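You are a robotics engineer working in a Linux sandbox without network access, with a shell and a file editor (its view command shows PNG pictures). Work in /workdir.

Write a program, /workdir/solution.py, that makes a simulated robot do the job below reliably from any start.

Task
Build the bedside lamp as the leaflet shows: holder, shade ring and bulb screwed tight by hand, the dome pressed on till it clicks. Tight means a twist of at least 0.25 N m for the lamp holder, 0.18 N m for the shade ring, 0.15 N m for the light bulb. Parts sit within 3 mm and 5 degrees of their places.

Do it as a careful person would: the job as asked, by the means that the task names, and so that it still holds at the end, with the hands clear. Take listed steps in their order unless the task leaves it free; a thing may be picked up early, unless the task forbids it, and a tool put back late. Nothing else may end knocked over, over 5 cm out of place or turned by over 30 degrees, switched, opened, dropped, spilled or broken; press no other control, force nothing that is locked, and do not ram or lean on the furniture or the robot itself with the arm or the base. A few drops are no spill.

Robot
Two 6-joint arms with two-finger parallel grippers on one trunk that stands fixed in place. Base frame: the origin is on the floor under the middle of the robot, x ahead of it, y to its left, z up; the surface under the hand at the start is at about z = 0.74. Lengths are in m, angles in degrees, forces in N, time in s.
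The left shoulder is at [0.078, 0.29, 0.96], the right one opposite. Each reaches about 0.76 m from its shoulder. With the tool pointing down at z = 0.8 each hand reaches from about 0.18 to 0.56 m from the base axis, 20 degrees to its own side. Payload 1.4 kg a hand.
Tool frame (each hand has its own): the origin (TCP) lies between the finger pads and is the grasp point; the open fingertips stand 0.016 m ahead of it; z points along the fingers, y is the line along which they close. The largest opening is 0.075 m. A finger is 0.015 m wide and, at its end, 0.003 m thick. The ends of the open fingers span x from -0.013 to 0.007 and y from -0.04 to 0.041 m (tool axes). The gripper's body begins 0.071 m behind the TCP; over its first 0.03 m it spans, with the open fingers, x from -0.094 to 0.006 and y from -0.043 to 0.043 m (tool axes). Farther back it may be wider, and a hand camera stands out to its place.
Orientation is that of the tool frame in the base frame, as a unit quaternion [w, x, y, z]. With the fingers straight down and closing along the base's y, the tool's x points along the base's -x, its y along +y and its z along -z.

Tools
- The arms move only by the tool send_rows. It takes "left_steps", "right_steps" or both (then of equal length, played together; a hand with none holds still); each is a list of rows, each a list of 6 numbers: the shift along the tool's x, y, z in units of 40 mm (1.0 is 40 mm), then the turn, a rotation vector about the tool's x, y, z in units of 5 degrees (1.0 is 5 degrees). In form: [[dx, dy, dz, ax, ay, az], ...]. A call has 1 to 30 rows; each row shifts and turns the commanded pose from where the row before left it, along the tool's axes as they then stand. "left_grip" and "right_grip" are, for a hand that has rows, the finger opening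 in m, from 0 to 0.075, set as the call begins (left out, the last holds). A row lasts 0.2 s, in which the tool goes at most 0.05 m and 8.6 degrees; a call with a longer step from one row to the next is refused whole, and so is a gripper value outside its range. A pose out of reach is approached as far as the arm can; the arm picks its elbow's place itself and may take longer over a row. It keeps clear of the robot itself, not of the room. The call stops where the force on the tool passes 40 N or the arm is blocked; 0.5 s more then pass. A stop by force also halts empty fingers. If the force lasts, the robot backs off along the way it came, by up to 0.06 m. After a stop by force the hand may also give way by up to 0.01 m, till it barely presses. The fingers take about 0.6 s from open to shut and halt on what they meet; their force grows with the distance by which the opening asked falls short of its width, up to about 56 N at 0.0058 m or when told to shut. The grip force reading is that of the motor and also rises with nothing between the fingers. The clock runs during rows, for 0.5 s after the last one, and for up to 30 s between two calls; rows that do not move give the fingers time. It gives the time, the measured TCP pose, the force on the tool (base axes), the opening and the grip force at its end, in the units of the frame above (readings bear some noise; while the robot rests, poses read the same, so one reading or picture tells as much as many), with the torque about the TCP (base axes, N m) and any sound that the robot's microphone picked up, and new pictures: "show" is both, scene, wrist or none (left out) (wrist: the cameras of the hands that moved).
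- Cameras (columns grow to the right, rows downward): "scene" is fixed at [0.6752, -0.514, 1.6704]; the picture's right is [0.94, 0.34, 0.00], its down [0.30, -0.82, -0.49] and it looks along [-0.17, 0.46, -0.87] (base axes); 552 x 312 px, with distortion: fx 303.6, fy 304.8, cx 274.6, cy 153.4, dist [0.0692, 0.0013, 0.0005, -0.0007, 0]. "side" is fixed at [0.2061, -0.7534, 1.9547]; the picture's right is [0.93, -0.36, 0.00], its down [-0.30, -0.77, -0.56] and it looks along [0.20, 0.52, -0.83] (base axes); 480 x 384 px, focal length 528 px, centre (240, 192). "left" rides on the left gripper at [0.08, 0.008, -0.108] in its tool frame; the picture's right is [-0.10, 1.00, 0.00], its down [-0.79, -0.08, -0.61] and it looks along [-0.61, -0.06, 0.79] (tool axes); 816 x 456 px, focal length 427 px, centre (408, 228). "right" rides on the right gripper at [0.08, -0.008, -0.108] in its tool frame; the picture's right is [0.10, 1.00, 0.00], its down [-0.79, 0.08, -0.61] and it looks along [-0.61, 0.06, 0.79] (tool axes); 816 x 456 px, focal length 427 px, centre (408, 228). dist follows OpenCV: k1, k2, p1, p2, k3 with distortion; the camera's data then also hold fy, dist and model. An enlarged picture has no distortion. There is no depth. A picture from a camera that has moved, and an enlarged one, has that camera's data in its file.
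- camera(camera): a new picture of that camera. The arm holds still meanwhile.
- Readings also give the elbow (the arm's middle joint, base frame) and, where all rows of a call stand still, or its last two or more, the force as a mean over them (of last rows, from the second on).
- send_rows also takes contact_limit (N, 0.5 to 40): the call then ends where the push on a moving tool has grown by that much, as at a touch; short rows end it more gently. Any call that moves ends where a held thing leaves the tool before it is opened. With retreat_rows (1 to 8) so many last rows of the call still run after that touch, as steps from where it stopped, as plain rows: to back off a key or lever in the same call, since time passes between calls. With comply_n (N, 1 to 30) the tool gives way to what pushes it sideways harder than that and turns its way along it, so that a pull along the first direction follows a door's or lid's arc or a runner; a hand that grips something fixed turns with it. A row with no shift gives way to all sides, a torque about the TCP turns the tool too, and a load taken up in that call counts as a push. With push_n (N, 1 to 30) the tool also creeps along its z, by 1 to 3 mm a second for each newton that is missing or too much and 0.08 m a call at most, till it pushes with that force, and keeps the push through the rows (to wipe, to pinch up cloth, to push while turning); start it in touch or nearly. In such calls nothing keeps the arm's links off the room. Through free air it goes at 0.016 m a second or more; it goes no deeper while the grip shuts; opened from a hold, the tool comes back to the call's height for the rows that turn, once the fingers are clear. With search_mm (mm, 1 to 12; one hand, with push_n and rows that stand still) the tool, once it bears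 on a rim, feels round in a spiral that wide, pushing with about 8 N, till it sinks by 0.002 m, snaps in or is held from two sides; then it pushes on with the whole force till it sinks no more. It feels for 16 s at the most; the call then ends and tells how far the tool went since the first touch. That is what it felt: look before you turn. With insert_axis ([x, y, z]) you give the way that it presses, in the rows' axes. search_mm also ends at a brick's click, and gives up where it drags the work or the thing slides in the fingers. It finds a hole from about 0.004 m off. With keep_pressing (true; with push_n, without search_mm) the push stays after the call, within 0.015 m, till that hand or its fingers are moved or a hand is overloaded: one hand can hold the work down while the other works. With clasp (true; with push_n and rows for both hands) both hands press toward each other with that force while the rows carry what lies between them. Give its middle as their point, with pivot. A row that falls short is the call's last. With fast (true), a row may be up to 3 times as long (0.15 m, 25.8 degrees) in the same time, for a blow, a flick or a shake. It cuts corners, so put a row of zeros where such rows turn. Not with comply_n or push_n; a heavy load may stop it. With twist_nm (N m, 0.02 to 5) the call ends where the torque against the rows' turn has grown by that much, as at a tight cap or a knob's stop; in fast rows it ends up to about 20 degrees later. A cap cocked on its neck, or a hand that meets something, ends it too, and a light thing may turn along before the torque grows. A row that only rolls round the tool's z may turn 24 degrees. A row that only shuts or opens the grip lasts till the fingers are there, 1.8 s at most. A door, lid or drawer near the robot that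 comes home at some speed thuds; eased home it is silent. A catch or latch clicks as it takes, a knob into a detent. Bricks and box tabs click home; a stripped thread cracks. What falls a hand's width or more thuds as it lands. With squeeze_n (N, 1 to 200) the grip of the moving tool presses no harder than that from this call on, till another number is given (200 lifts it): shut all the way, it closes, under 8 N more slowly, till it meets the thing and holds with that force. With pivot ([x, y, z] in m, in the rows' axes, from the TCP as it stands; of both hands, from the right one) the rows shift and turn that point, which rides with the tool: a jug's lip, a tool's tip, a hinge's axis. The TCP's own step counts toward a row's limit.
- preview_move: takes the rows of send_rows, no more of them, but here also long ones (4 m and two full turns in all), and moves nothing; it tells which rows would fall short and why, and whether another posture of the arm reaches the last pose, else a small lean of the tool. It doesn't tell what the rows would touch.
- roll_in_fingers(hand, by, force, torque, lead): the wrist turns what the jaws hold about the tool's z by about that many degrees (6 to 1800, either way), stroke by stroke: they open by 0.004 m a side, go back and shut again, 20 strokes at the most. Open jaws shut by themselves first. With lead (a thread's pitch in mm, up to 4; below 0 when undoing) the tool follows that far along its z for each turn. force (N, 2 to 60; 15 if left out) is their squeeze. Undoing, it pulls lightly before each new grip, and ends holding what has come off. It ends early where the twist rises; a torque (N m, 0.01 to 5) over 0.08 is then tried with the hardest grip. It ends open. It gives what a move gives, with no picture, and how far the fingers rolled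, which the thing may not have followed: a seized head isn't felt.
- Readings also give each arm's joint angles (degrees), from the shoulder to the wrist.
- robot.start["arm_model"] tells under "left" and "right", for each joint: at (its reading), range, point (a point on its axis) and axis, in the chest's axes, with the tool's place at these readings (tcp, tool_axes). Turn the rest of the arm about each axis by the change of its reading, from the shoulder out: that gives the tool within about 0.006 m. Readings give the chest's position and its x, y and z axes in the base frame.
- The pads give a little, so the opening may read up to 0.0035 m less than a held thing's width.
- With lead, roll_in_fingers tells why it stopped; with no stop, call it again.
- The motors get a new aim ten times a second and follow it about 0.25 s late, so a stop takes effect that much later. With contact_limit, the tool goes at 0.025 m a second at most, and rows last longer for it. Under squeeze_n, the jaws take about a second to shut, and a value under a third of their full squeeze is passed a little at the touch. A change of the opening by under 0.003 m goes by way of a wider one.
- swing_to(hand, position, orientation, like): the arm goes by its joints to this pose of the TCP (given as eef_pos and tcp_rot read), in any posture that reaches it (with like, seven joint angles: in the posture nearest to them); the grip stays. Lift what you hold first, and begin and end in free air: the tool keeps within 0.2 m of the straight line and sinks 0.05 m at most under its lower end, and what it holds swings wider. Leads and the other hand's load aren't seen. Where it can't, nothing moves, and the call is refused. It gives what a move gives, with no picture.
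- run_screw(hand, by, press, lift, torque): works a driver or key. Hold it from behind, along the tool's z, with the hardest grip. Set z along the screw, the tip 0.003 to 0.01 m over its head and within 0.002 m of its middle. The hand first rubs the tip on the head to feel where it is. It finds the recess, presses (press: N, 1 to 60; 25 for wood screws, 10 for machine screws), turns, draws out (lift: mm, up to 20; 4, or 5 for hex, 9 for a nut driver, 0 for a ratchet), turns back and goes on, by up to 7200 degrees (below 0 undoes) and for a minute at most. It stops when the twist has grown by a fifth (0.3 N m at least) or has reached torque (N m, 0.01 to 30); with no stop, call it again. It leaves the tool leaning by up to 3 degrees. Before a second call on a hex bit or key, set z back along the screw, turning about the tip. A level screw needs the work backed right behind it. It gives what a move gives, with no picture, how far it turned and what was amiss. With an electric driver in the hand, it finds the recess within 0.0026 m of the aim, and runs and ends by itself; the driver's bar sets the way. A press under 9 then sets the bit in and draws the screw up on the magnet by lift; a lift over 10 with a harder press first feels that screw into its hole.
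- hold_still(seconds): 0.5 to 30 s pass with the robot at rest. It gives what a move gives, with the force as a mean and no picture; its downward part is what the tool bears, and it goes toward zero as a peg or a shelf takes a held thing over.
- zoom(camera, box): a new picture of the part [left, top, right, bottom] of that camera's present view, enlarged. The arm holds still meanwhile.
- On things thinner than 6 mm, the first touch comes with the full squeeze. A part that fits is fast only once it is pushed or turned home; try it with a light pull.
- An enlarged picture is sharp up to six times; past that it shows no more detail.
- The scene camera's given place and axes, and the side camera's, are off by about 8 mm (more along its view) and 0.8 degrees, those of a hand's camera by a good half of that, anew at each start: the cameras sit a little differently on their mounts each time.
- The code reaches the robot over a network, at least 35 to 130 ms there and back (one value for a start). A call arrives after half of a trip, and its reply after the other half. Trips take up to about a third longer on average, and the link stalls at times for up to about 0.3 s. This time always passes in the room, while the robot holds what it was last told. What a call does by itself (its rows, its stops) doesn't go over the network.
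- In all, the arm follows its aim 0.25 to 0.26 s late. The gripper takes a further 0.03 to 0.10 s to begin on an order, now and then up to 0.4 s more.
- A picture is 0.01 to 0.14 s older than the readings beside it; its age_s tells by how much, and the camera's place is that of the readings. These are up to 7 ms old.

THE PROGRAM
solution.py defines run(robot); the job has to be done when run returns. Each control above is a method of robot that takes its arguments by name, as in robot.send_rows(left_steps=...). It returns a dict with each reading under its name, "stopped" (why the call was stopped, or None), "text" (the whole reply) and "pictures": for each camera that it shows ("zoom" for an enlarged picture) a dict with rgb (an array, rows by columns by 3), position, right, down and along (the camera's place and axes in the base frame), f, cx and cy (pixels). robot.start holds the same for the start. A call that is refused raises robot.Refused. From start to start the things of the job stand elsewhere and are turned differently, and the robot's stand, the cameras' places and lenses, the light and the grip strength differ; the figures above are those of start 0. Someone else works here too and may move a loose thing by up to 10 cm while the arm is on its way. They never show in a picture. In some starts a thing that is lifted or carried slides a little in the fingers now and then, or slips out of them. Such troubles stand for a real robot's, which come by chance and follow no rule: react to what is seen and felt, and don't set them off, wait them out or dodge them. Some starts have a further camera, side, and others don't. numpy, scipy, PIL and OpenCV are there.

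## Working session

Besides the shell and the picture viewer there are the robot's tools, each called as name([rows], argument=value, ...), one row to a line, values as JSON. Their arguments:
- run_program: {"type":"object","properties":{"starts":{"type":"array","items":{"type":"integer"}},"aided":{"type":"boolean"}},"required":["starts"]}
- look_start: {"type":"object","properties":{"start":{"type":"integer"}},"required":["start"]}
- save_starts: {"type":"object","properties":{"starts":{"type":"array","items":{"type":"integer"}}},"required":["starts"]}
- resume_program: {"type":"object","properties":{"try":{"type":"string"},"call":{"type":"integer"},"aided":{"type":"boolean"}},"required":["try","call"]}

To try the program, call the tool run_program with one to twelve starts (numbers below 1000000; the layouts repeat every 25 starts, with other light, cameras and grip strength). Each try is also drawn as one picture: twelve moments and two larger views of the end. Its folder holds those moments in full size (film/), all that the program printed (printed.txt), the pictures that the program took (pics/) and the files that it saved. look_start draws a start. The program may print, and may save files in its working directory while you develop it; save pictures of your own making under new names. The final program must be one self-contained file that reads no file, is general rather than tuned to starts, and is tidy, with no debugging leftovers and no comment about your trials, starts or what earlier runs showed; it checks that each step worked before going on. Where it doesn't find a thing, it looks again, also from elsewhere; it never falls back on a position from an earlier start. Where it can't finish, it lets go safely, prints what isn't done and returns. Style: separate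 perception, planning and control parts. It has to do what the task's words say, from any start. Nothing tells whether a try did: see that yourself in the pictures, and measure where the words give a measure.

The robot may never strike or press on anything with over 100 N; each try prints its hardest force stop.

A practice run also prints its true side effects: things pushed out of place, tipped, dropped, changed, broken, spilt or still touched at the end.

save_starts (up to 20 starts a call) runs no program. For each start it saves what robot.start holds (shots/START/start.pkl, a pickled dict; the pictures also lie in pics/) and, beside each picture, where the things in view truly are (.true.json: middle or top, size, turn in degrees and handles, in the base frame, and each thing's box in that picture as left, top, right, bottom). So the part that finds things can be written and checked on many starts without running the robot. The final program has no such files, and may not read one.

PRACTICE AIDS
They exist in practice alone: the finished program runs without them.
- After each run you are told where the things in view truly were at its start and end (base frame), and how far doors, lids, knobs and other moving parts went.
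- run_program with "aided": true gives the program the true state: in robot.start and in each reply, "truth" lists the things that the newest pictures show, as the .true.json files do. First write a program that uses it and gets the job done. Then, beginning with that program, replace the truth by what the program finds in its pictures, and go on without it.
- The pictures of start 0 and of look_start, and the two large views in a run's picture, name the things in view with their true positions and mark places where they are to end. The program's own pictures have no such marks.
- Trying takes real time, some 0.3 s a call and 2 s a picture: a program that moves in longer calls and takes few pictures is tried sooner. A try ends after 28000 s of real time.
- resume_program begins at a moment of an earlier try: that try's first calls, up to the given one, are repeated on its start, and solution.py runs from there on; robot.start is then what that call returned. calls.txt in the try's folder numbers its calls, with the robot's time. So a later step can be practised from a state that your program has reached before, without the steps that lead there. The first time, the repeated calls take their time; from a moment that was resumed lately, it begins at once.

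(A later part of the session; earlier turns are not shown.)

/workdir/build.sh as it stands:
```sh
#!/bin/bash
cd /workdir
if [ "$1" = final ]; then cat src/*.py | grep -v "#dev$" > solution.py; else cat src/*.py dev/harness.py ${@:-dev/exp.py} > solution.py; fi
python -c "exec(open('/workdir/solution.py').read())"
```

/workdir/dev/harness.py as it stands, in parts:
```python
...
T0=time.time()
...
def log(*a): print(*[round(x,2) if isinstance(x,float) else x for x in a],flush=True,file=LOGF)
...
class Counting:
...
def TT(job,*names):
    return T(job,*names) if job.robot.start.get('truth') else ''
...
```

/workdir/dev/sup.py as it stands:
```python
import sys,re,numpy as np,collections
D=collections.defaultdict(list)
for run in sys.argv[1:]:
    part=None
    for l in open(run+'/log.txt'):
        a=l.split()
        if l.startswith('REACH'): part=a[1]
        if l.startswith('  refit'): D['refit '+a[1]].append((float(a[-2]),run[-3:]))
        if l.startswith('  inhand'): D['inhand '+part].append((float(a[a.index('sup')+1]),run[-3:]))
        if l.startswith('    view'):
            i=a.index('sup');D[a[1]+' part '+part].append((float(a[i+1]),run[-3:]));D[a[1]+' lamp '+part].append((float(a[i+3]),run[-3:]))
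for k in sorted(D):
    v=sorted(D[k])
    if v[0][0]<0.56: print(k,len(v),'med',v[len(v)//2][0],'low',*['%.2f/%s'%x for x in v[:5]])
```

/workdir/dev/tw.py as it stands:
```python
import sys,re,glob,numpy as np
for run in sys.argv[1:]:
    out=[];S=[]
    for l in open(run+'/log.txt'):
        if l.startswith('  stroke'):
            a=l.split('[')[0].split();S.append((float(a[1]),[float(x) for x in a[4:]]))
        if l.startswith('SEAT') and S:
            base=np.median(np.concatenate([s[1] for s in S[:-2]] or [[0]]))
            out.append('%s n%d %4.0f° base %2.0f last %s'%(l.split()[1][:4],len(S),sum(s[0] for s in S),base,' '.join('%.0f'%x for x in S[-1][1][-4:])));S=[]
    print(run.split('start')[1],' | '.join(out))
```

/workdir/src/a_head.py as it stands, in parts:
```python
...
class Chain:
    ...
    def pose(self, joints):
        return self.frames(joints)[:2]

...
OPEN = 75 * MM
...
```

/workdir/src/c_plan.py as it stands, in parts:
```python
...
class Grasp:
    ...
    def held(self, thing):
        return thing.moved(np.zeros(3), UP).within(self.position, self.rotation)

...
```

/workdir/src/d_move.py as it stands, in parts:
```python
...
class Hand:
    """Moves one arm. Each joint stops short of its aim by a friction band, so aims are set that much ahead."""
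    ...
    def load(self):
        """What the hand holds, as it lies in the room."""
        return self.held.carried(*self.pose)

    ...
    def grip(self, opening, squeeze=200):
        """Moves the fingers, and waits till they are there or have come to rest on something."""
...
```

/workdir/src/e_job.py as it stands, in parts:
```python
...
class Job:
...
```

```bash
cd /workdir; for d in runs/048_*; do echo "== ${d##*start}"; grep -E "^(TROUBLE|SLID|RECOUNT|NO POST|  TEXT|!!|  CREEP|  gap)" $d/log.txt | grep -v "heard: snap$" | cut -c1-260; done; python dev/tw.py runs/048_*; python dev/sup.py runs/048_* | grep -v "own lamp"
```

```text
== 110
== 111
  TEXT 238.2 stopped in row 14 (left hand): the held thing left the tool; the commanded pose is now the measured onestopped in row 14 (left hand): the held thing left the tool; the commanded pose is now the measured one
TROUBLE collar the left arm was stopped on its way t 238.2 183.1 ['build:2229', 'perform:2179', 'lead_in:2037', 'goto:1804']
RECOUNT left [-2.1 -1.9  2.5 -1.6 -0.5 -1. ]
== 113
== 114
== 115
TROUBLE cover the cover is not where it was t 142.6 80.3 ['build:2229', 'perform:2178', 'pick:1864', 'lift:1882', 'reach_for:1833', 'refit:1764']
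  TEXT 1703.9 heard: snap | stopped in row 4 (right hand): the arm was blocked; the commanded pose is now the measured onestopped in row 4 (right hand): the arm was blocked; the commanded pose is now the measured one
RECOUNT right [ 0.2 -0.8 -1.8  0.8  1.6 -0. ]
== 116
== 118
== 119
== 120
TROUBLE spacer the spacer is not where it was t 526.7 534.3 ['build:2229', 'perform:2178', 'pick:1864', 'lift:1882', 'reach_for:1833', 'refit:1764']
== 121
TROUBLE cover the cover sticks t 198.3 208.2 ['build:2229', 'perform:2190', 'lower:2075']
TROUBLE sleeve the sleeve is not where it was t 438.0 405.7 ['build:2229', 'perform:2178', 'pick:1864', 'lift:1882', 'reach_for:1836', 'close_in:1840', 'refit:1764']
SLID bead
== 122
== 124
110 hold n10 1476° base -1 last 26 33 40 45 | ring n7 1122° base -2 last 14 46 52 | bulb n9 1107° base -2 last 29 23 48 29
111 hold n10 1531° base  0 last 10 33 39 42 | ring n8 1121° base  0 last 45 50 | bulb n9 1130° base -1 last 27 24 39 41
113 hold n11 1474° base  0 last 28 30 37 41 | ring n9 1108° base -2 last 45 50 | bulb n9 1109° base -2 last 17 24 25 28
114 hold n10 1492° base -1 last 31 31 37 41 | ring n8 1115° base -1 last 45 51 | bulb n9 1101° base -2 last 22 28 25
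115 hold n9 1472° base  0 last 28 34 38 44 | ring n8 1114° base -1 last 54 57 | bulb n8 1098° base -0 last 21 27 27
116 hold n10 1480° base  0 last 29 29 41 45 | ring n8 1107° base -0 last 33 48 | bulb n9 1103° base -1 last 21 24 28 27
118 hold n9 1480° base -1 last 29 29 36 40 | ring n6 1115° base -2 last -1 -2 29 34 | bulb n8 1105° base -2 last 22 24 27 44
119 hold n10 1479° base  0 last 29 28 36 36 | ring n7 1117° base -2 last 1 3 32 41 | bulb n9 1105° base -2 last 28 24 38 43
120 hold n9 1472° base  0 last 26 33 35 40 | ring n6 1109° base -2 last 4 2 37 43 | bulb n7 1112° base -1 last 23 20 37 37
121 hold n9 1476° base -1 last 27 31 35 38 | ring n7 1115° base -2 last 34 38 | bulb n8 1101° base -1 last 23 24 27 26
122 hold n10 1490° base  0 last 19 28 37 39 | ring n8 1115° base -2 last 42 46 | bulb n9 1109° base  0 last 28 23 34 43
124 hold n9 1483° base  0 last 28 31 36 43 | ring n7 1115° base -2 last 44 50 | bulb n8 1109° base  0 last 23 24 38 42
obs lamp collar 97 med 0.78 low 0.33/119 0.33/119 0.35/119 0.42/119 0.51/113
obs lamp ring 48 med 0.78 low 0.34/118 0.60/118 0.71/116 0.71/116 0.71/124
obs lamp shade 40 med 0.66 low 0.55/113 0.56/113 0.57/120 0.58/113 0.58/113
obs part bead 46 med 0.84 low 0.47/121 0.64/114 0.67/111 0.67/119 0.68/111
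obs part collar 97 med 0.81 low 0.37/121 0.45/115 0.48/119 0.49/115 0.49/115
obs part ring 48 med 0.86 low 0.39/118 0.65/115 0.68/115 0.68/115 0.71/118
obs part spacer 44 med 0.82 low 0.32/122 0.71/113 0.71/115 0.72/115 0.73/120
refit bulb 128 med 0.83 low 0.55/113 0.66/113 0.69/110 0.69/113 0.69/115
refit cover 25 med 0.91 low 0.21/115 0.85/115 0.87/122 0.87/124 0.88/110
refit sleeve 26 med 0.87 low 0.06/121 0.73/116 0.74/116 0.85/115 0.85/124
refit spacer 25 med 0.94 low 0.06/120 0.80/110 0.84/119 0.87/122 0.90/118
```

```bash
cd /workdir; grep -B14 -A3 "^TROUBLE cover" runs/048_start121/log.txt | cut -c1-230; echo; grep -B6 -A1 "^TROUBLE collar" runs/048_start111/log.txt | cut -c1-260
```

```text
  inhand [0.  0.  0.1] [-0.   0.1  0. ] sup 0.97 266 gap 24.8
    view own [ 0.5  0.6 39.4] sup 0.97 266 0.0 0 tilt [-0.5 -0. ] => [ 0.5  0.6 39.4] +- [3. 3. 3.] true None
    view obs [ 0.2  0.4 37.8] sup 0.94 178 0.86 141 tilt [-0.6  0.4] => [ 0.3  0.4 37.8] +- [1.8 0.6 0.4] true None
    view obs [-0.4  0.5 37.5] sup 0.81 114 0.82 73 tilt [-0.7 -0.5] => [-0.4  0.6 37.7] +- [0.3 0.3 0.2] true None
  settled t 192.0 F [1.8, 0.2, -1.8] M [0.01, 0.04, -0.02] gap 0.0248 
  inhand [ 0. -0. -0.] [ 0. -0. -0.] sup 0.97 267 gap 24.8
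    view own [ 1.  -0.3  5.7] sup 0.97 267 0.0 0 tilt [-0.5 -0.3] => [ 1.  -0.3  5.7] +- [0.8 0.8 0.8] true None
    view obs [ 0.8 -0.7  5.9] sup 0.9 178 0.98 45 tilt [-0.8 -0.4] => [ 0.8 -0.3  5.8] +- [0.3 0.8 0.6] true None
    view obs [ 2.3 -0.2  6.2] sup 0.93 183 0.84 146 tilt [-0.8 -0. ] => [1.  0.3 6.2] +- [0.2 0.3 0.4] true None
  sunk [-0.4 -0.8 -6.5] t 200.8 F [-1.4, -0.4, -0.4] M [-0.01, 0.05, -0.04] gap 0.0248 
  inhand [0. 0. 0.] [-0.  0.  0.] sup 0.98 266 gap 24.8
    view own [-0.4 -0.8 -6.5] sup 0.98 266 0.0 0 tilt [1.1 0.2] => [-0.4 -0.8 -6.5] +- [0.4 0.4 0.4] true None
    view obs [ 0.2 -0.9 -7.9] sup 0.9 186 0.83 151 tilt [1.1 0.5] => [-0.4 -0.7 -7.3] +- [0.3 0.3 0.3] true None
  down [ 6.6  2.  21. ] t 203.7 F [-7.9, -4.2, 15.3] M [-0.01, 0.09, 0.03] gap 0.0248  
TROUBLE cover the cover sticks t 198.3 208.2 ['build:2229', 'perform:2190', 'lower:2075']
  lamp [ 1.6 -2.3  0.3] 0.92 158
  lamp [ 1.1 -1.3  0.2] 0.87 61
  lamp [-1.9  0.8  0.2] 0.89 192

  refit collar [ 2.  -0.  -1.1] 0.93 166
  refit collar [-0.7  0.3  0.5] 0.9 176
  at [0.9 1.2 1.1] t 228.7 F [-4.9, -2.8, 6.3] M [0.22, 0.02, 0.14] gap 0.0524 
  up [-7.3 -1.7 31.1] strain [ 0.1 -0.2 -0.1 -0.4 -0.6 -0. ] t 234.4 F [-0.2, 0.0, -4.2] M [0.03, -0.03, -0.03] gap 0.0287 
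  inhand [-0.5 -0.1  0.1] [-0.1  0.1  0.1] sup 0.92 155 gap 28.7
  TEXT 238.2 stopped in row 14 (left hand): the held thing left the tool; the commanded pose is now the measured onestopped in row 14 (left hand): the held thing left the tool; the commanded pose is now the measured one
TROUBLE collar the left arm was stopped on its way t 238.2 183.1 ['build:2229', 'perform:2179', 'lead_in:2037', 'goto:1804']
RECOUNT left [-2.1 -1.9  2.5 -1.6 -0.5 -1. ]
```

```bash
cd /workdir; for f in runs/0[2-4]*/log.txt; do awk -v f="$(echo $f | cut -d/ -f2)" '/^REACH/{r=$2; rt=$NF} /^  up /{for(i=1;i<=NF;i++) if($i=="t") ut=$(i+1)} /held thing left/{print f, r, "reach", rt, "up", ut, "drop", $2, $5, $6} /^SLID/{print f, "SLID", $2}' $f; done; ls runs | wc -l
```

```text
037_start20  reach  up 107.5 drop 208.7 row 1
041_start13 bead reach 528.9 up 476.8 drop 543.1 row 10
041_start13 bead reach 528.9 up 543.1 drop [ 35.1] strain
041_start9 collar reach 250.3 up 265.5 drop 269.2 | stopped
042_start11 bead reach 495.7 up 515.4 drop 518.3 row 10
042_start21 cover reach 174.9 up  drop 192.2 row 10
042_start21 cover reach 174.9 up 192.2 drop [-1.8 strain [0.
042_start4 bead reach 481.6 up 497.8 drop 582.1 | stopped
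042_start9 collar reach 454.5 up 402.5 drop 473.5 row 6
042_start9 collar reach 454.5 up 473.5 drop [ 36.4] strain
043_start17 holder reach 1178.8 up 623.8 drop 1238.1 row 1
043_start40 bead reach 477.7 up 488.9 drop 491.9 row 10
047_start109 SLID bulb
047_start117 cover reach 146.2 up  drop 157.7 row 10
047_start117 cover reach 146.2 up 157.7 drop [ 37.3] strain
048_start111 collar reach 216.5 up 234.4 drop 238.2 row 14
048_start121 SLID bead
156
```

```bash
cd /workdir; cat > dev/exp_drop.py <<'EOF'
START=int(os.getcwd().split('start')[-1]) if '/runs/' in os.getcwd() else 0
RNG=np.random.default_rng(START)
EARLY=START%2==0
DROP={n:1 for n in (('cover','collar','sleeve','bead','spacer') if EARLY else ('holder','shade','ring','bulb','dome'))}
if EARLY: DROP['collar']=2
MAXT=14
JOB=[None]
real_play=Hand.play
def play(self,aims,**o):
    names=[];f=sys._getframe(1)
    while f: names.append(f.f_code.co_name);f=f.f_back
    if self.held is not None and DROP.get(self.held.name) and names[:4]==['follow','travel','goto','lead_in'] and len(aims)>8:
        DROP[self.held.name]-=1;k=int(min(RNG.integers(6,17),len(aims)-5));name=self.held.name
        real_play(self,aims[:k]);log('DROPPING',name,k,len(aims),self.load.position*1000,'lamp',JOB[0].lamp[0].position*1000)
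        real_play(self,aims[k:k+1],grip=min(self.opening+0.014,OPEN));self.grip(0,20)
        log('DROPPED',TT(JOB[0],name));self.aim,self.lead,self.command=self.joints,np.zeros(6),self.rig.chain.pose(self.joints);self.unsure=True
        return 'simulated'
    return real_play(self,aims,**o)
Hand.play=play
_perform=Job.perform
def perform(self,step):
    JOB[0]=self
    if EARLY and step.number==7: raise SystemExit('early part done')
    _perform(self,step)
Job.perform=perform
real_run=run
def run(robot):
    robot=Counting(robot)
    try: real_run(robot)
    except SystemExit as e: print(e)
    finally: log('real',time.time()-T0,'cpu',time.process_time(),robot.spent)
EOF
./build.sh dev/exp_drop.py; echo ok
```

```text
ok
```

run_program(starts=[200,201,202,203,204,205,206,207,208,211], aided=true)

```text
start 200: the program ran to its end; ended at 708 s after 287 calls; force stops 0; side effects: none; picture: runs/049_start200/film.png
truly, at the start (base frame, m): lamp foot middle [0.622, 0.121, 0.811], turned 14.0 degrees; foot cover middle [0.36, 0.1, 0.757], turned 83.0 degrees; brass collar middle [0.552, 0.283, 0.745], turned -154.0 degrees; wooden sleeve middle [0.516, 0.233, 0.76], turned 163.0 degrees; green bead middle [0.494, 0.093, 0.752], turned 42.0 degrees; brass collar middle [0.597, 0.344, 0.745], turned -72.0 degrees; dark spacer middle [0.328, -0.015, 0.745], turned 16.0 degrees; lamp shade middle [0.644, -0.146, 0.76], turned -93.0 degrees; lamp holder middle [0.339, -0.125, 0.762], turned -37.0 degrees; shade ring middle [0.494, -0.125, 0.748], turned -123.0 degrees; light bulb middle [0.451, -0.297, 0.778], turned 32.0 degrees; opal dome middle [0.621, -0.361, 0.778], turned 13.0 degrees; bulb stand middle [0.345, -0.22, 0.751],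 turned -90.0 degrees
truly, at the end (base frame, m): lamp foot middle [0.436, -0.039, 0.811], turned 14.0 degrees; foot cover middle [0.381, 0.063, 0.766], turned 79.0 degrees; brass collar middle [0.552, 0.283, 0.745], turned -154.0 degrees; wooden sleeve middle [0.516, 0.233, 0.76], turned 163.0 degrees; green bead middle [0.494, 0.093, 0.752], turned 42.0 degrees; brass collar middle [0.597, 0.344, 0.745], turned -72.0 degrees; dark spacer middle [0.328, -0.015, 0.745], turned 16.0 degrees; lamp shade middle [0.644, -0.146, 0.76], turned -93.0 degrees; lamp holder middle [0.339, -0.125, 0.762], turned -37.0 degrees; shade ring middle [0.494, -0.125, 0.748], turned -123.0 degrees; light bulb middle [0.451, -0.297, 0.778], turned 32.0 degrees; opal dome middle [0.621, -0.361, 0.778], turned 13.0 degrees; bulb stand middle [0.345, -0.22, 0.751], turned -90.0 degrees
Step 1 (cover): the left arm was stopped on its way.
Step 1 (cover): no cover is found that a hand can take.
Step 1 (cover): no cover is found that a hand can take.
Step 1 (cover): no cover is found that a hand can take.
Step 1 (cover): no cover is found that a hand can take.
Not done: cover, collar, sleeve, bead, collar, spacer, holder, shade, ring, bulb, dome.

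start 201: the program ran to its end; ended at 1357 s after 715 calls; force stops 0; side effects: none; picture: runs/049_start201/film.png
truly, at the start (base frame, m): lamp foot middle [0.592, -0.075, 0.811], turned 105.0 degrees; foot cover middle [0.331, 0.02, 0.757], turned 34.0 degrees; brass collar middle [0.564, 0.245, 0.745], turned -131.0 degrees; wooden sleeve middle [0.368, 0.251, 0.76], turned 137.0 degrees; green bead middle [0.467, -0.102, 0.752], turned -67.0 degrees; brass collar middle [0.489, 0.049, 0.745], turned -70.0 degrees; dark spacer middle [0.447, 0.357, 0.745], turned -163.0 degrees; lamp shade middle [0.533, -0.24, 0.76], turned -82.0 degrees; lamp holder middle [0.351, -0.124, 0.762], turned 100.0 degrees; shade ring middle [0.402, -0.244, 0.748], turned -20.0 degrees; light bulb middle [0.299, -0.39, 0.778], turned 53.0 degrees; opal dome middle [0.445, -0.46, 0.778], turned -145.0 degrees; bulb stand middle [0.295, -0.27, 0.751], turned -90.0 degrees
truly, at the end (base frame, m): lamp foot middle [0.444, 0.053, 0.811], turned 107.0 degrees; foot cover middle [0.444, 0.052, 0.759], turned 16.0 degrees; brass collar middle [0.445, 0.053, 0.781], turned -158.0 degrees; wooden sleeve middle [0.445, 0.053, 0.807], turned 112.0 degrees; green bead middle [0.444, 0.053, 0.839], turned -58.0 degrees; brass collar middle [0.444, 0.053, 0.856], turned -74.0 degrees; dark spacer middle [0.445, 0.052, 0.867], turned 156.0 degrees; lamp shade middle [0.533, -0.24, 0.76], turned -82.0 degrees; lamp holder middle [0.308, -0.075, 0.762], turned 73.0 degrees; shade ring middle [0.402, -0.244, 0.748], turned -20.0 degrees; light bulb middle [0.299, -0.39, 0.778], turned 53.0 degrees; opal dome middle [0.445, -0.46, 0.778], turned -145.0 degrees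; bulb stand middle [0.295, -0.27, 0.751], turned -90.0 degrees
Step 1 (cover): the foot is not where it was.
Step 7 (holder): the left arm was stopped on its way.
Step 7 (holder): the fingers missed the holder.
Step 7 (holder): the fingers missed the holder.
Step 7 (holder): the fingers missed the holder.
Step 7 (holder): the fingers missed the holder.
Not done: holder, shade, ring, bulb, dome.

start 202: the program ran to its end; ended at 1390 s after 590 calls; force stops 0; side effects: none; picture: runs/049_start202/film.png
truly, at the start (base frame, m): lamp foot middle [0.594, -0.022, 0.811], turned 157.0 degrees; foot cover middle [0.331, 0.165, 0.757], turned 114.0 degrees; brass collar middle [0.528, 0.227, 0.745], turned 22.0 degrees; wooden sleeve middle [0.486, 0.173, 0.76], turned -12.0 degrees; green bead middle [0.458, 0.066, 0.752], turned -12.0 degrees; brass collar middle [0.378, 0.377, 0.745], turned 161.0 degrees; dark spacer middle [0.272, -0.02, 0.745], turned 55.0 degrees; lamp shade middle [0.564, -0.201, 0.76], turned 168.0 degrees; lamp holder middle [0.372, -0.111, 0.762], turned -141.0 degrees; shade ring middle [0.271, -0.123, 0.748], turned 176.0 degrees; light bulb middle [0.343, -0.389, 0.778], turned -60.0 degrees; opal dome middle [0.507, -0.436, 0.778], turned 37.0 degrees; bulb stand middle [0.295, -0.27, 0.751], turned -90.0 degrees
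truly, at the end (base frame, m): lamp foot middle [0.399, -0.015, 0.811], turned 121.0 degrees; foot cover middle [0.399, -0.015, 0.759], turned 94.0 degrees; brass collar middle [0.399, -0.014, 0.781], turned 11.0 degrees; wooden sleeve middle [0.455, 0.067, 0.784], turned -34.0 degrees; green bead middle [0.458, 0.066, 0.752], turned -12.0 degrees; brass collar middle [0.455, 0.15, 0.745], turned 123.0 degrees; dark spacer middle [0.272, -0.02, 0.745], turned 55.0 degrees; lamp shade middle [0.564, -0.201, 0.76], turned 168.0 degrees; lamp holder middle [0.372, -0.111, 0.762], turned -141.0 degrees; shade ring middle [0.271, -0.123, 0.748], turned 176.0 degrees; light bulb middle [0.343, -0.389, 0.778], turned -60.0 degrees; opal dome middle [0.507, -0.436, 0.778], turned 37.0 degrees; bulb stand middle [0.295, -0.27, 0.751], turned -90.0 degrees
Step 1 (cover): the right arm was stopped on its way.
Step 2 (collar): the left arm was stopped on its way.
Step 2 (collar): the left arm was stopped on its way.
Step 3 (sleeve): the left arm was stopped on its way.
Step 3 (sleeve): no sleeve is found that a hand can take.
Step 3 (sleeve): no sleeve is found that a hand can take.
Step 3 (sleeve): no sleeve is found that a hand can take.
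Step 3 (sleeve): no sleeve is found that a hand can take.
Not done: sleeve, bead, collar, spacer, holder, shade, ring, bulb, dome.

start 203: the program ran to its end; ended at 765 s after 299 calls; force stops 0; side effects: none; picture: runs/049_start203/film.png
truly, at the start (base frame, m): lamp foot middle [0.528, -0.125, 0.811], turned 144.0 degrees; foot cover middle [0.33, -0.024, 0.757], turned 19.0 degrees; brass collar middle [0.51, 0.252, 0.745], turned 152.0 degrees; wooden sleeve middle [0.325, 0.221, 0.76], turned 167.0 degrees; green bead middle [0.445, 0.136, 0.752], turned 41.0 degrees; brass collar middle [0.338, 0.137, 0.745], turned 44.0 degrees; dark spacer middle [0.494, 0.06, 0.745], turned 16.0 degrees; lamp shade middle [0.543, -0.347, 0.76], turned -44.0 degrees; lamp holder middle [0.373, -0.212, 0.762], turned 107.0 degrees; shade ring middle [0.372, -0.291, 0.748], turned -83.0 degrees; light bulb middle [0.242, -0.205, 0.778], turned -94.0 degrees; opal dome middle [0.331, -0.458, 0.778], turned -65.0 degrees; bulb stand middle [0.295, -0.27, 0.751], turned -90.0 degrees
truly, at the end (base frame, m): lamp foot middle [0.438, -0.074, 0.811], turned 143.0 degrees; foot cover middle [0.329, -0.059, 0.766], turned 34.0 degrees; brass collar middle [0.51, 0.252, 0.745], turned 152.0 degrees; wooden sleeve middle [0.325, 0.221, 0.76], turned 167.0 degrees; green bead middle [0.445, 0.136, 0.752], turned 41.0 degrees; brass collar middle [0.338, 0.137, 0.745], turned 44.0 degrees; dark spacer middle [0.494, 0.06, 0.745], turned 16.0 degrees; lamp shade middle [0.543, -0.347, 0.76], turned -44.0 degrees; lamp holder middle [0.373, -0.212, 0.762], turned 107.0 degrees; shade ring middle [0.372, -0.291, 0.748], turned -83.0 degrees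; light bulb middle [0.242, -0.205, 0.778], turned -94.0 degrees; opal dome middle [0.331, -0.458, 0.778], turned -65.0 degrees; bulb stand middle [0.295, -0.27, 0.751], turned -90.0 degrees
Step 1 (cover): the left arm was stopped on its way.
Step 1 (cover): no cover is found that a hand can take.
Step 1 (cover): no cover is found that a hand can take.
Step 1 (cover): no cover is found that a hand can take.
Step 1 (cover): no cover is found that a hand can take.
Not done: cover, collar, sleeve, bead, collar, spacer, holder, shade, ring, bulb, dome.

start 204: the program ran to its end; ended at 763 s after 316 calls; force stops 0; side effects: none; picture: runs/049_start204/film.png
truly, at the start (base frame, m): lamp foot middle [0.674, -0.045, 0.811], turned -43.0 degrees; foot cover middle [0.427, 0.097, 0.757], turned -79.0 degrees; brass collar middle [0.502, -0.032, 0.745], turned -86.0 degrees; wooden sleeve middle [0.523, 0.219, 0.76], turned 165.0 degrees; green bead middle [0.627, 0.124, 0.752], turned -59.0 degrees; brass collar middle [0.661, 0.271, 0.745], turned 78.0 degrees; dark spacer middle [0.53, -0.208, 0.745], turned 7.0 degrees; lamp shade middle [0.68, -0.362, 0.76], turned -27.0 degrees; lamp holder middle [0.391, -0.21, 0.762], turned 100.0 degrees; shade ring middle [0.513, -0.32, 0.748], turned -85.0 degrees; light bulb middle [0.348, -0.327, 0.778], turned 66.0 degrees; opal dome middle [0.479, -0.462, 0.778], turned -102.0 degrees; bulb stand middle [0.395, -0.32, 0.751], turned -90.0 degrees
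truly, at the end (base frame, m): lamp foot middle [0.438, 0.07, 0.811], turned -39.0 degrees; foot cover middle [0.367, 0.079, 0.758], turned -156.0 degrees; brass collar middle [0.502, -0.032, 0.745], turned -86.0 degrees; wooden sleeve middle [0.523, 0.219, 0.76], turned 165.0 degrees; green bead middle [0.627, 0.124, 0.752], turned -59.0 degrees; brass collar middle [0.661, 0.271, 0.745], turned 78.0 degrees; dark spacer middle [0.53, -0.208, 0.745], turned 7.0 degrees; lamp shade middle [0.68, -0.362, 0.76], turned -27.0 degrees; lamp holder middle [0.391, -0.21, 0.762], turned 100.0 degrees; shade ring middle [0.513, -0.32, 0.748], turned -85.0 degrees; light bulb middle [0.348, -0.327, 0.778], turned 66.0 degrees; opal dome middle [0.479, -0.462, 0.778], turned -102.0 degrees; bulb stand middle [0.395, -0.32, 0.751], turned -90.0 degrees
Step 1 (cover): the left arm was stopped on its way.
Step 1 (cover): no cover is found that a hand can take.
Step 1 (cover): no cover is found that a hand can take.
Step 1 (cover): no cover is found that a hand can take.
Step 1 (cover): no cover is found that a hand can take.
Not done: cover, collar, sleeve, bead, collar, spacer, holder, shade, ring, bulb, dome.

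start 205: the program ran to its end; ended at 1341 s after 601 calls; force stops 0; side effects: none; picture: runs/049_start205/film.png
truly, at the start (base frame, m): lamp foot middle [0.459, -0.064, 0.811], turned -32.0 degrees; foot cover middle [0.46, 0.13, 0.757], turned 94.0 degrees; brass collar middle [0.724, 0.156, 0.745], turned -14.0 degrees; wooden sleeve middle [0.641, 0.241, 0.76], turned 117.0 degrees; green bead middle [0.658, -0.093, 0.752], turned 37.0 degrees; brass collar middle [0.596, 0.03, 0.745], turned 162.0 degrees; dark spacer middle [0.469, 0.261, 0.745], turned -170.0 degrees; lamp shade middle [0.649, -0.265, 0.76], turned 83.0 degrees; lamp holder middle [0.377, -0.224, 0.762], turned -83.0 degrees; shade ring middle [0.452, -0.328, 0.748], turned 16.0 degrees; light bulb middle [0.484, -0.204, 0.783], turned -99.0 degrees; opal dome middle [0.466, -0.506, 0.778], turned 38.0 degrees; bulb stand middle [0.484, -0.204, 0.751], turned -99.0 degrees
truly, at the end (base frame, m): lamp foot middle [0.442, -0.048, 0.811], turned -33.0 degrees; foot cover middle [0.442, -0.048, 0.759], turned 76.0 degrees; brass collar middle [0.442, -0.047, 0.856], turned -53.0 degrees; wooden sleeve middle [0.442, -0.047, 0.807], turned 81.0 degrees; green bead middle [0.442, -0.048, 0.839], turned 51.0 degrees; brass collar middle [0.442, -0.047, 0.781], turned 147.0 degrees; dark spacer middle [0.442, -0.047, 0.867], turned 153.0 degrees; lamp shade middle [0.649, -0.265, 0.76], turned 83.0 degrees; lamp holder middle [0.379, -0.222, 0.762], turned -45.0 degrees; shade ring middle [0.452, -0.328, 0.748], turned 16.0 degrees; light bulb middle [0.484, -0.204, 0.783], turned -99.0 degrees; opal dome middle [0.466, -0.506, 0.778], turned 38.0 degrees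; bulb stand middle [0.484, -0.204, 0.751], turned -99.0 degrees
Step 5 (collar): the left arm was stopped on its way.
Step 7 (holder): the right arm was stopped on its way.
Step 7 (holder): no holder is found that a hand can take.
Step 7 (holder): no holder is found that a hand can take.
Step 7 (holder): no holder is found that a hand can take.
Step 7 (holder): no holder is found that a hand can take.
Not done: holder, shade, ring, bulb, dome.

start 206: the program ran to its end; ended at 762 s after 349 calls; force stops 0; side effects: none; picture: runs/049_start206/film.png
truly, at the start (base frame, m): lamp foot middle [0.6, 0.012, 0.811], turned 93.0 degrees; foot cover middle [0.431, 0.029, 0.757], turned -53.0 degrees; brass collar middle [0.492, 0.228, 0.745], turned 92.0 degrees; wooden sleeve middle [0.589, 0.229, 0.76], turned 71.0 degrees; green bead middle [0.336, 0.22, 0.752], turned 99.0 degrees; brass collar middle [0.3, -0.036, 0.745], turned 133.0 degrees; dark spacer middle [0.589, -0.096, 0.745], turned 168.0 degrees; lamp shade middle [0.57, -0.234, 0.76], turned -94.0 degrees; lamp holder middle [0.388, -0.124, 0.762], turned -45.0 degrees; shade ring middle [0.384, -0.225, 0.748], turned 42.0 degrees; light bulb middle [0.296, -0.285, 0.778], turned -91.0 degrees; opal dome middle [0.476, -0.441, 0.778], turned -56.0 degrees; bulb stand middle [0.283, -0.324, 0.751], turned -115.0 degrees
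truly, at the end (base frame, m): lamp foot middle [0.39, 0.117, 0.811], turned 119.0 degrees; foot cover middle [0.434, 0.06, 0.758], turned 151.0 degrees; brass collar middle [0.492, 0.228, 0.745], turned 92.0 degrees; wooden sleeve middle [0.589, 0.229, 0.76], turned 71.0 degrees; green bead middle [0.336, 0.22, 0.752], turned 99.0 degrees; brass collar middle [0.3, -0.036, 0.745], turned 133.0 degrees; dark spacer middle [0.589, -0.096, 0.745], turned 168.0 degrees; lamp shade middle [0.57, -0.234, 0.76], turned -94.0 degrees; lamp holder middle [0.388, -0.124, 0.762], turned -45.0 degrees; shade ring middle [0.384, -0.225, 0.748], turned 42.0 degrees; light bulb middle [0.296, -0.285, 0.778], turned -91.0 degrees; opal dome middle [0.476, -0.441, 0.778], turned -56.0 degrees; bulb stand middle [0.283, -0.324, 0.751], turned -115.0 degrees
Step 1 (cover): the foot is not where it was.
Step 1 (cover): the left arm was stopped on its way.
Step 1 (cover): the left arm was stopped on its way.
Step 1 (cover): no cover is found that a hand can take.
Step 1 (cover): no cover is found that a hand can take.
Not done: cover, collar, sleeve, bead, collar, spacer, holder, shade, ring, bulb, dome.

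start 207: the program ran to its end; ended at 1407 s after 627 calls; force stops 0; side effects: lamp holder on the floor; picture: runs/049_start207/film.png
truly, at the start (base frame, m): lamp foot middle [0.59, 0.002, 0.811], turned 100.0 degrees; foot cover middle [0.429, 0.046, 0.757], turned -8.0 degrees; brass collar middle [0.544, 0.126, 0.745], turned 81.0 degrees; wooden sleeve middle [0.328, 0.246, 0.76], turned 162.0 degrees; green bead middle [0.597, 0.334, 0.752], turned -123.0 degrees; brass collar middle [0.512, 0.409, 0.745], turned 152.0 degrees; dark spacer middle [0.312, 0.067, 0.745], turned -148.0 degrees; lamp shade middle [0.625, -0.197, 0.76], turned -32.0 degrees; lamp holder middle [0.419, -0.138, 0.762], turned 64.0 degrees; shade ring middle [0.456, -0.227, 0.748], turned -126.0 degrees; light bulb middle [0.322, -0.16, 0.778], turned 69.0 degrees; opal dome middle [0.365, -0.361, 0.778], turned -12.0 degrees; bulb stand middle [0.345, -0.22, 0.751], turned -90.0 degrees
truly, at the end (base frame, m): lamp foot middle [0.433, 0.039, 0.811], turned 104.0 degrees; foot cover middle [0.434, 0.039, 0.759], turned -2.0 degrees; brass collar middle [0.433, 0.039, 0.781], turned 66.0 degrees; wooden sleeve middle [0.434, 0.039, 0.807], turned 174.0 degrees; green bead middle [0.434, 0.039, 0.839], turned -162.0 degrees; brass collar middle [0.434, 0.039, 0.856], turned 101.0 degrees; dark spacer middle [0.433, 0.039, 0.867], turned -168.0 degrees; lamp shade middle [0.625, -0.197, 0.76], turned -32.0 degrees; lamp holder middle [0.971, -0.582, 0.028], turned 133.0 degrees; shade ring middle [0.456, -0.227, 0.748], turned -126.0 degrees; light bulb middle [0.322, -0.16, 0.778], turned 69.0 degrees; opal dome middle [0.365, -0.361, 0.778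], turned -12.0 degrees; bulb stand middle [0.345, -0.22, 0.751], turned -90.0 degrees
Step 1 (cover): the foot is not where it was.
Step 6 (spacer): the spacer is not in the fingers.
Step 7 (holder): the left arm was stopped on its way.
Step 7 (holder): no holder is found that a hand can take.
Step 7 (holder): no holder is found that a hand can take.
Step 7 (holder): no holder is found that a hand can take.
Step 7 (holder): no holder is found that a hand can take.
Not done: holder, shade, ring, bulb, dome.

start 208: the program ran to its end; ended at 715 s after 304 calls; force stops 0; side effects: none; picture: runs/049_start208/film.png
truly, at the start (base frame, m): lamp foot middle [0.64, -0.125, 0.811], turned 106.0 degrees; foot cover middle [0.418, 0.114, 0.757], turned -125.0 degrees; brass collar middle [0.649, 0.081, 0.745], turned -46.0 degrees; wooden sleeve middle [0.532, -0.149, 0.76], turned 40.0 degrees; green bead middle [0.526, 0.267, 0.752], turned 113.0 degrees; brass collar middle [0.344, -0.087, 0.745], turned 37.0 degrees; dark spacer middle [0.569, 0.096, 0.745], turned -116.0 degrees; lamp shade middle [0.607, -0.366, 0.76], turned 86.0 degrees; lamp holder middle [0.44, -0.138, 0.762], turned -130.0 degrees; shade ring middle [0.478, -0.221, 0.748], turned -86.0 degrees; light bulb middle [0.338, -0.278, 0.778], turned 20.0 degrees; opal dome middle [0.397, -0.553, 0.778], turned 111.0 degrees; bulb stand middle [0.347, -0.324, 0.751], turned -89.0 degrees
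truly, at the end (base frame, m): lamp foot middle [0.42, -0.036, 0.811], turned 122.0 degrees; foot cover middle [0.348, -0.038, 0.758], turned 144.0 degrees; brass collar middle [0.649, 0.081, 0.745], turned -46.0 degrees; wooden sleeve middle [0.532, -0.149, 0.76], turned 40.0 degrees; green bead middle [0.526, 0.267, 0.752], turned 113.0 degrees; brass collar middle [0.344, -0.087, 0.745], turned 37.0 degrees; dark spacer middle [0.569, 0.096, 0.745], turned -116.0 degrees; lamp shade middle [0.607, -0.366, 0.76], turned 86.0 degrees; lamp holder middle [0.44, -0.138, 0.762], turned -130.0 degrees; shade ring middle [0.478, -0.221, 0.748], turned -86.0 degrees; light bulb middle [0.338, -0.278, 0.778], turned 20.0 degrees; opal dome middle [0.397, -0.553, 0.778], turned 111.0 degrees; bulb stand middle [0.347, -0.324, 0.751], turned -89.0 degrees
Step 1 (cover): the left arm was stopped on its way.
Step 1 (cover): no cover is found that a hand can take.
Step 1 (cover): no cover is found that a hand can take.
Step 1 (cover): no cover is found that a hand can take.
Step 1 (cover): no cover is found that a hand can take.
Not done: cover, collar, sleeve, bead, collar, spacer, holder, shade, ring, bulb, dome.

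start 211: the program ran to its end; ended at 1310 s after 648 calls; force stops 2, the hardest at 40 N; side effects: none; picture: runs/049_start211/film.png
truly, at the start (base frame, m): lamp foot middle [0.706, -0.009, 0.811], turned -26.0 degrees; foot cover middle [0.736, 0.223, 0.757], turned -135.0 degrees; brass collar middle [0.469, 0.301, 0.745], turned -169.0 degrees; wooden sleeve middle [0.583, 0.156, 0.76], turned -10.0 degrees; green bead middle [0.522, 0.025, 0.752], turned -106.0 degrees; brass collar middle [0.456, 0.393, 0.745], turned -176.0 degrees; dark spacer middle [0.452, 0.073, 0.745], turned -78.0 degrees; lamp shade middle [0.739, -0.242, 0.76], turned 33.0 degrees; lamp holder middle [0.51, -0.098, 0.762], turned -174.0 degrees; shade ring middle [0.548, -0.186, 0.748], turned -97.0 degrees; light bulb middle [0.421, -0.213, 0.783], turned -88.0 degrees; opal dome middle [0.509, -0.352, 0.778], turned -161.0 degrees; bulb stand middle [0.421, -0.213, 0.751], turned -88.0 degrees
truly, at the end (base frame, m): lamp foot middle [0.458, -0.068, 0.811], turned 1.0 degrees; foot cover middle [0.459, -0.067, 0.759], turned -148.0 degrees; brass collar middle [0.458, -0.068, 0.856], turned 148.0 degrees; wooden sleeve middle [0.459, -0.068, 0.807], turned -37.0 degrees; green bead middle [0.458, -0.067, 0.839], turned -103.0 degrees; brass collar middle [0.459, -0.068, 0.781], turned 153.0 degrees; dark spacer middle [0.458, -0.068, 0.867], turned -91.0 degrees; lamp shade middle [0.739, -0.242, 0.76], turned 33.0 degrees; lamp holder middle [0.514, -0.259, 0.762], turned -105.0 degrees; shade ring middle [0.548, -0.186, 0.748], turned -97.0 degrees; light bulb middle [0.42, -0.213, 0.783], turned -88.0 degrees; opal dome middle [0.509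, -0.353, 0.778], turned -161.0 degrees; bulb stand middle [0.419, -0.213, 0.751], turned -88.0 degrees
Step 2 (collar): the collar is not seen in the fingers.
Step 2 (collar): the fingers missed the collar.
Step 7 (holder): the right arm was stopped on its way.
Step 7 (holder): no holder is found that a hand can take.
Step 7 (holder): no holder is found that a hand can take.
Step 7 (holder): no holder is found that a hand can take.
Step 7 (holder): no holder is found that a hand can take.
Not done: holder, shade, ring, bulb, dome.
```

```bash
cd /workdir; ls; cat build.sh; ./build.sh final; wc -l solution.py; grep -n "#dev\|dump\|pickle\|open(" solution.py | head; OMP_NUM_THREADS=1 python -c "import solution"
```

```text
build.sh
dev
pics
runs
shots
solution.py
src
start0
view
#!/bin/bash
cd /workdir
if [ "$1" = final ]; then cat src/*.py | grep -v "#dev$" > solution.py; else cat src/*.py dev/harness.py ${@:-dev/exp.py} > solution.py; fi
python -c "exec(open('/workdir/solution.py').read())"
2213 solution.py
```

run_program(starts=[323,301,312,318])

```text
start 323: the program ran to its end; ended at 1641 s after 995 calls; force stops 0; side effects: none; picture: runs/050_start323/film.png
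truly, at the start (base frame, m): lamp foot middle [0.472, 0.013, 0.811], turned 164.0 degrees; foot cover middle [0.556, 0.296, 0.757], turned 42.0 degrees; brass collar middle [0.368, 0.18, 0.745], turned 24.0 degrees; wooden sleeve middle [0.63, 0.16, 0.76], turned 84.0 degrees; green bead middle [0.332, 0.319, 0.752], turned 119.0 degrees; brass collar middle [0.608, 0.083, 0.745], turned -1.0 degrees; dark spacer middle [0.35, -0.025, 0.745], turned -87.0 degrees; lamp shade middle [0.61, -0.248, 0.76], turned -179.0 degrees; lamp holder middle [0.361, -0.181, 0.762], turned 171.0 degrees; shade ring middle [0.468, -0.161, 0.748], turned -76.0 degrees; light bulb middle [0.342, -0.338, 0.778], turned 50.0 degrees; opal dome middle [0.506, -0.465, 0.778], turned 161.0 degrees; bulb stand middle [0.38, -0.311, 0.751], turned -71.0 degrees
truly, at the end (base frame, m): foot cover middle [0.433, 0.063, 0.759], turned 7.0 degrees; brass collar middle [0.433, 0.063, 0.781], turned 12.0 degrees; wooden sleeve middle [0.433, 0.063, 0.807], turned 63.0 degrees; green bead middle [0.433, 0.064, 0.839], turned 129.0 degrees; dark spacer middle [0.433, 0.063, 0.867], turned -76.0 degrees; lamp shade middle [0.434, 0.063, 0.908], turned 137.0 degrees; lamp holder middle [0.433, 0.063, 0.894], turned -102.0 degrees; shade ring middle [0.433, 0.063, 0.899], turned -23.0 degrees; light bulb middle [0.433, 0.063, 0.931], turned 97.0 degrees; opal dome middle [0.434, 0.063, 0.959], turned -136.0 degrees; bulb stand middle [0.38, -0.311, 0.751], turned -71.0 degrees
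The lamp is built.

start 301: the program ran to its end; ended at 2018 s after 1195 calls; force stops 0; side effects: none; picture: runs/050_start301/film.png
truly, at the start (base frame, m): lamp foot middle [0.592, -0.075, 0.811], turned 105.0 degrees; foot cover middle [0.331, 0.02, 0.757], turned 34.0 degrees; brass collar middle [0.564, 0.245, 0.745], turned -131.0 degrees; wooden sleeve middle [0.368, 0.251, 0.76], turned 137.0 degrees; green bead middle [0.467, -0.102, 0.752], turned -67.0 degrees; brass collar middle [0.489, 0.049, 0.745], turned -70.0 degrees; dark spacer middle [0.447, 0.357, 0.745], turned -163.0 degrees; lamp shade middle [0.533, -0.24, 0.76], turned -82.0 degrees; lamp holder middle [0.351, -0.124, 0.762], turned 100.0 degrees; shade ring middle [0.402, -0.244, 0.748], turned -20.0 degrees; light bulb middle [0.299, -0.39, 0.778], turned 53.0 degrees; opal dome middle [0.445, -0.46, 0.778], turned -145.0 degrees; bulb stand middle [0.295, -0.27, 0.751], turned -90.0 degrees
truly, at the end (base frame, m): lamp foot middle [0.436, 0.038, 0.811], turned 120.0 degrees; foot cover middle [0.437, 0.038, 0.759], turned 30.0 degrees; brass collar middle [0.437, 0.038, 0.781], turned -154.0 degrees; wooden sleeve middle [0.437, 0.037, 0.807], turned 108.0 degrees; green bead middle [0.436, 0.038, 0.839], turned -61.0 degrees; brass collar middle [0.436, 0.037, 0.856], turned -65.0 degrees; dark spacer middle [0.436, 0.037, 0.867], turned 152.0 degrees; lamp shade middle [0.437, 0.037, 0.908], turned -151.0 degrees; lamp holder middle [0.436, 0.038, 0.894], turned 159.0 degrees; shade ring middle [0.436, 0.038, 0.899], turned 53.0 degrees; light bulb middle [0.436, 0.038, 0.931], turned -142.0 degrees; opal dome middle [0.437, 0.037, 0.959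], turned -80.0 degrees; bulb stand middle [0.295, -0.27, 0.751], turned -90.0 degrees
Step 1 (cover): the cover sticks.
Step 2 (collar): the collar is not where it was.
The lamp is built.

start 312: the program ran to its end; ended at 1818 s after 1063 calls; force stops 0; side effects: none; picture: runs/050_start312/film.png
truly, at the start (base frame, m): lamp foot middle [0.501, -0.183, 0.811], turned 108.0 degrees; foot cover middle [0.367, 0.0, 0.757], turned -109.0 degrees; brass collar middle [0.313, 0.173, 0.745], turned -75.0 degrees; wooden sleeve middle [0.524, -0.002, 0.76], turned 44.0 degrees; green bead middle [0.622, -0.1, 0.752], turned 52.0 degrees; brass collar middle [0.451, 0.158, 0.745], turned 85.0 degrees; dark spacer middle [0.602, 0.13, 0.745], turned -96.0 degrees; lamp shade middle [0.655, -0.389, 0.76], turned 4.0 degrees; lamp holder middle [0.337, -0.131, 0.762], turned -85.0 degrees; shade ring middle [0.479, -0.374, 0.748], turned 3.0 degrees; light bulb middle [0.365, -0.366, 0.778], turned 30.0 degrees; opal dome middle [0.424, -0.54, 0.778], turned -75.0 degrees; bulb stand middle [0.394, -0.332, 0.751], turned -99.0 degrees
truly, at the end (base frame, m): lamp foot middle [0.453, -0.078, 0.811], turned 112.0 degrees; foot cover middle [0.453, -0.078, 0.759], turned -126.0 degrees; brass collar middle [0.453, -0.078, 0.781], turned -107.0 degrees; wooden sleeve middle [0.453, -0.078, 0.807], turned 43.0 degrees; green bead middle [0.453, -0.078, 0.839], turned 58.0 degrees; brass collar middle [0.453, -0.078, 0.856], turned 57.0 degrees; dark spacer middle [0.453, -0.078, 0.867], turned -126.0 degrees; lamp shade middle [0.453, -0.077, 0.908], turned 85.0 degrees; lamp holder middle [0.453, -0.078, 0.894], turned -36.0 degrees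; shade ring middle [0.453, -0.078, 0.899], turned 142.0 degrees; light bulb middle [0.453, -0.078, 0.931], turned 114.0 degrees; opal dome middle [0.453, -0.077, 0.959], turned -12.0 degrees; bulb stand middle [0.394, -0.332, 0.751], turned -99.0 degrees
Step 8 (shade): the shade is not where it was.
The lamp is built.

start 318: the program ran to its end; ended at 1958 s after 1100 calls; force stops 0; side effects: none; picture: runs/050_start318/film.png
truly, at the start (base frame, m): lamp foot middle [0.459, 0.172, 0.811], turned 165.0 degrees; foot cover middle [0.467, -0.055, 0.757], turned -159.0 degrees; brass collar middle [0.308, 0.157, 0.745], turned 153.0 degrees; wooden sleeve middle [0.585, 0.059, 0.76], turned -72.0 degrees; green bead middle [0.735, 0.109, 0.752], turned 76.0 degrees; brass collar middle [0.577, 0.214, 0.745], turned -57.0 degrees; dark spacer middle [0.628, 0.293, 0.745], turned 168.0 degrees; lamp shade middle [0.626, -0.358, 0.76], turned -25.0 degrees; lamp holder middle [0.384, -0.189, 0.762], turned 64.0 degrees; shade ring middle [0.534, -0.2, 0.748], turned -41.0 degrees; light bulb middle [0.382, -0.323, 0.783], turned -83.0 degrees; opal dome middle [0.435, -0.457, 0.778], turned 9.0 degrees; bulb stand middle [0.382, -0.323, 0.751], turned -83.0 degrees
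truly, at the end (base frame, m): lamp foot middle [0.399, 0.091, 0.811], turned 167.0 degrees; foot cover middle [0.399, 0.091, 0.759], turned -145.0 degrees; brass collar middle [0.399, 0.091, 0.856], turned 138.0 degrees; wooden sleeve middle [0.399, 0.091, 0.807], turned -82.0 degrees; green bead middle [0.399, 0.092, 0.839], turned 56.0 degrees; brass collar middle [0.399, 0.091, 0.781], turned -80.0 degrees; dark spacer middle [0.399, 0.091, 0.867], turned 122.0 degrees; lamp shade middle [0.399, 0.09, 0.908], turned 101.0 degrees; lamp holder middle [0.399, 0.091, 0.894], turned 131.0 degrees; shade ring middle [0.399, 0.091, 0.899], turned 28.0 degrees; light bulb middle [0.399, 0.091, 0.931], turned 21.0 degrees; opal dome middle [0.399, 0.09, 0.959], turned 81.0 degrees; bulb stand middle [0.385, -0.324, 0.751], turned -83.0 degrees
Step 6 (spacer): the left arm was stopped on its way.
The lamp is built.
```

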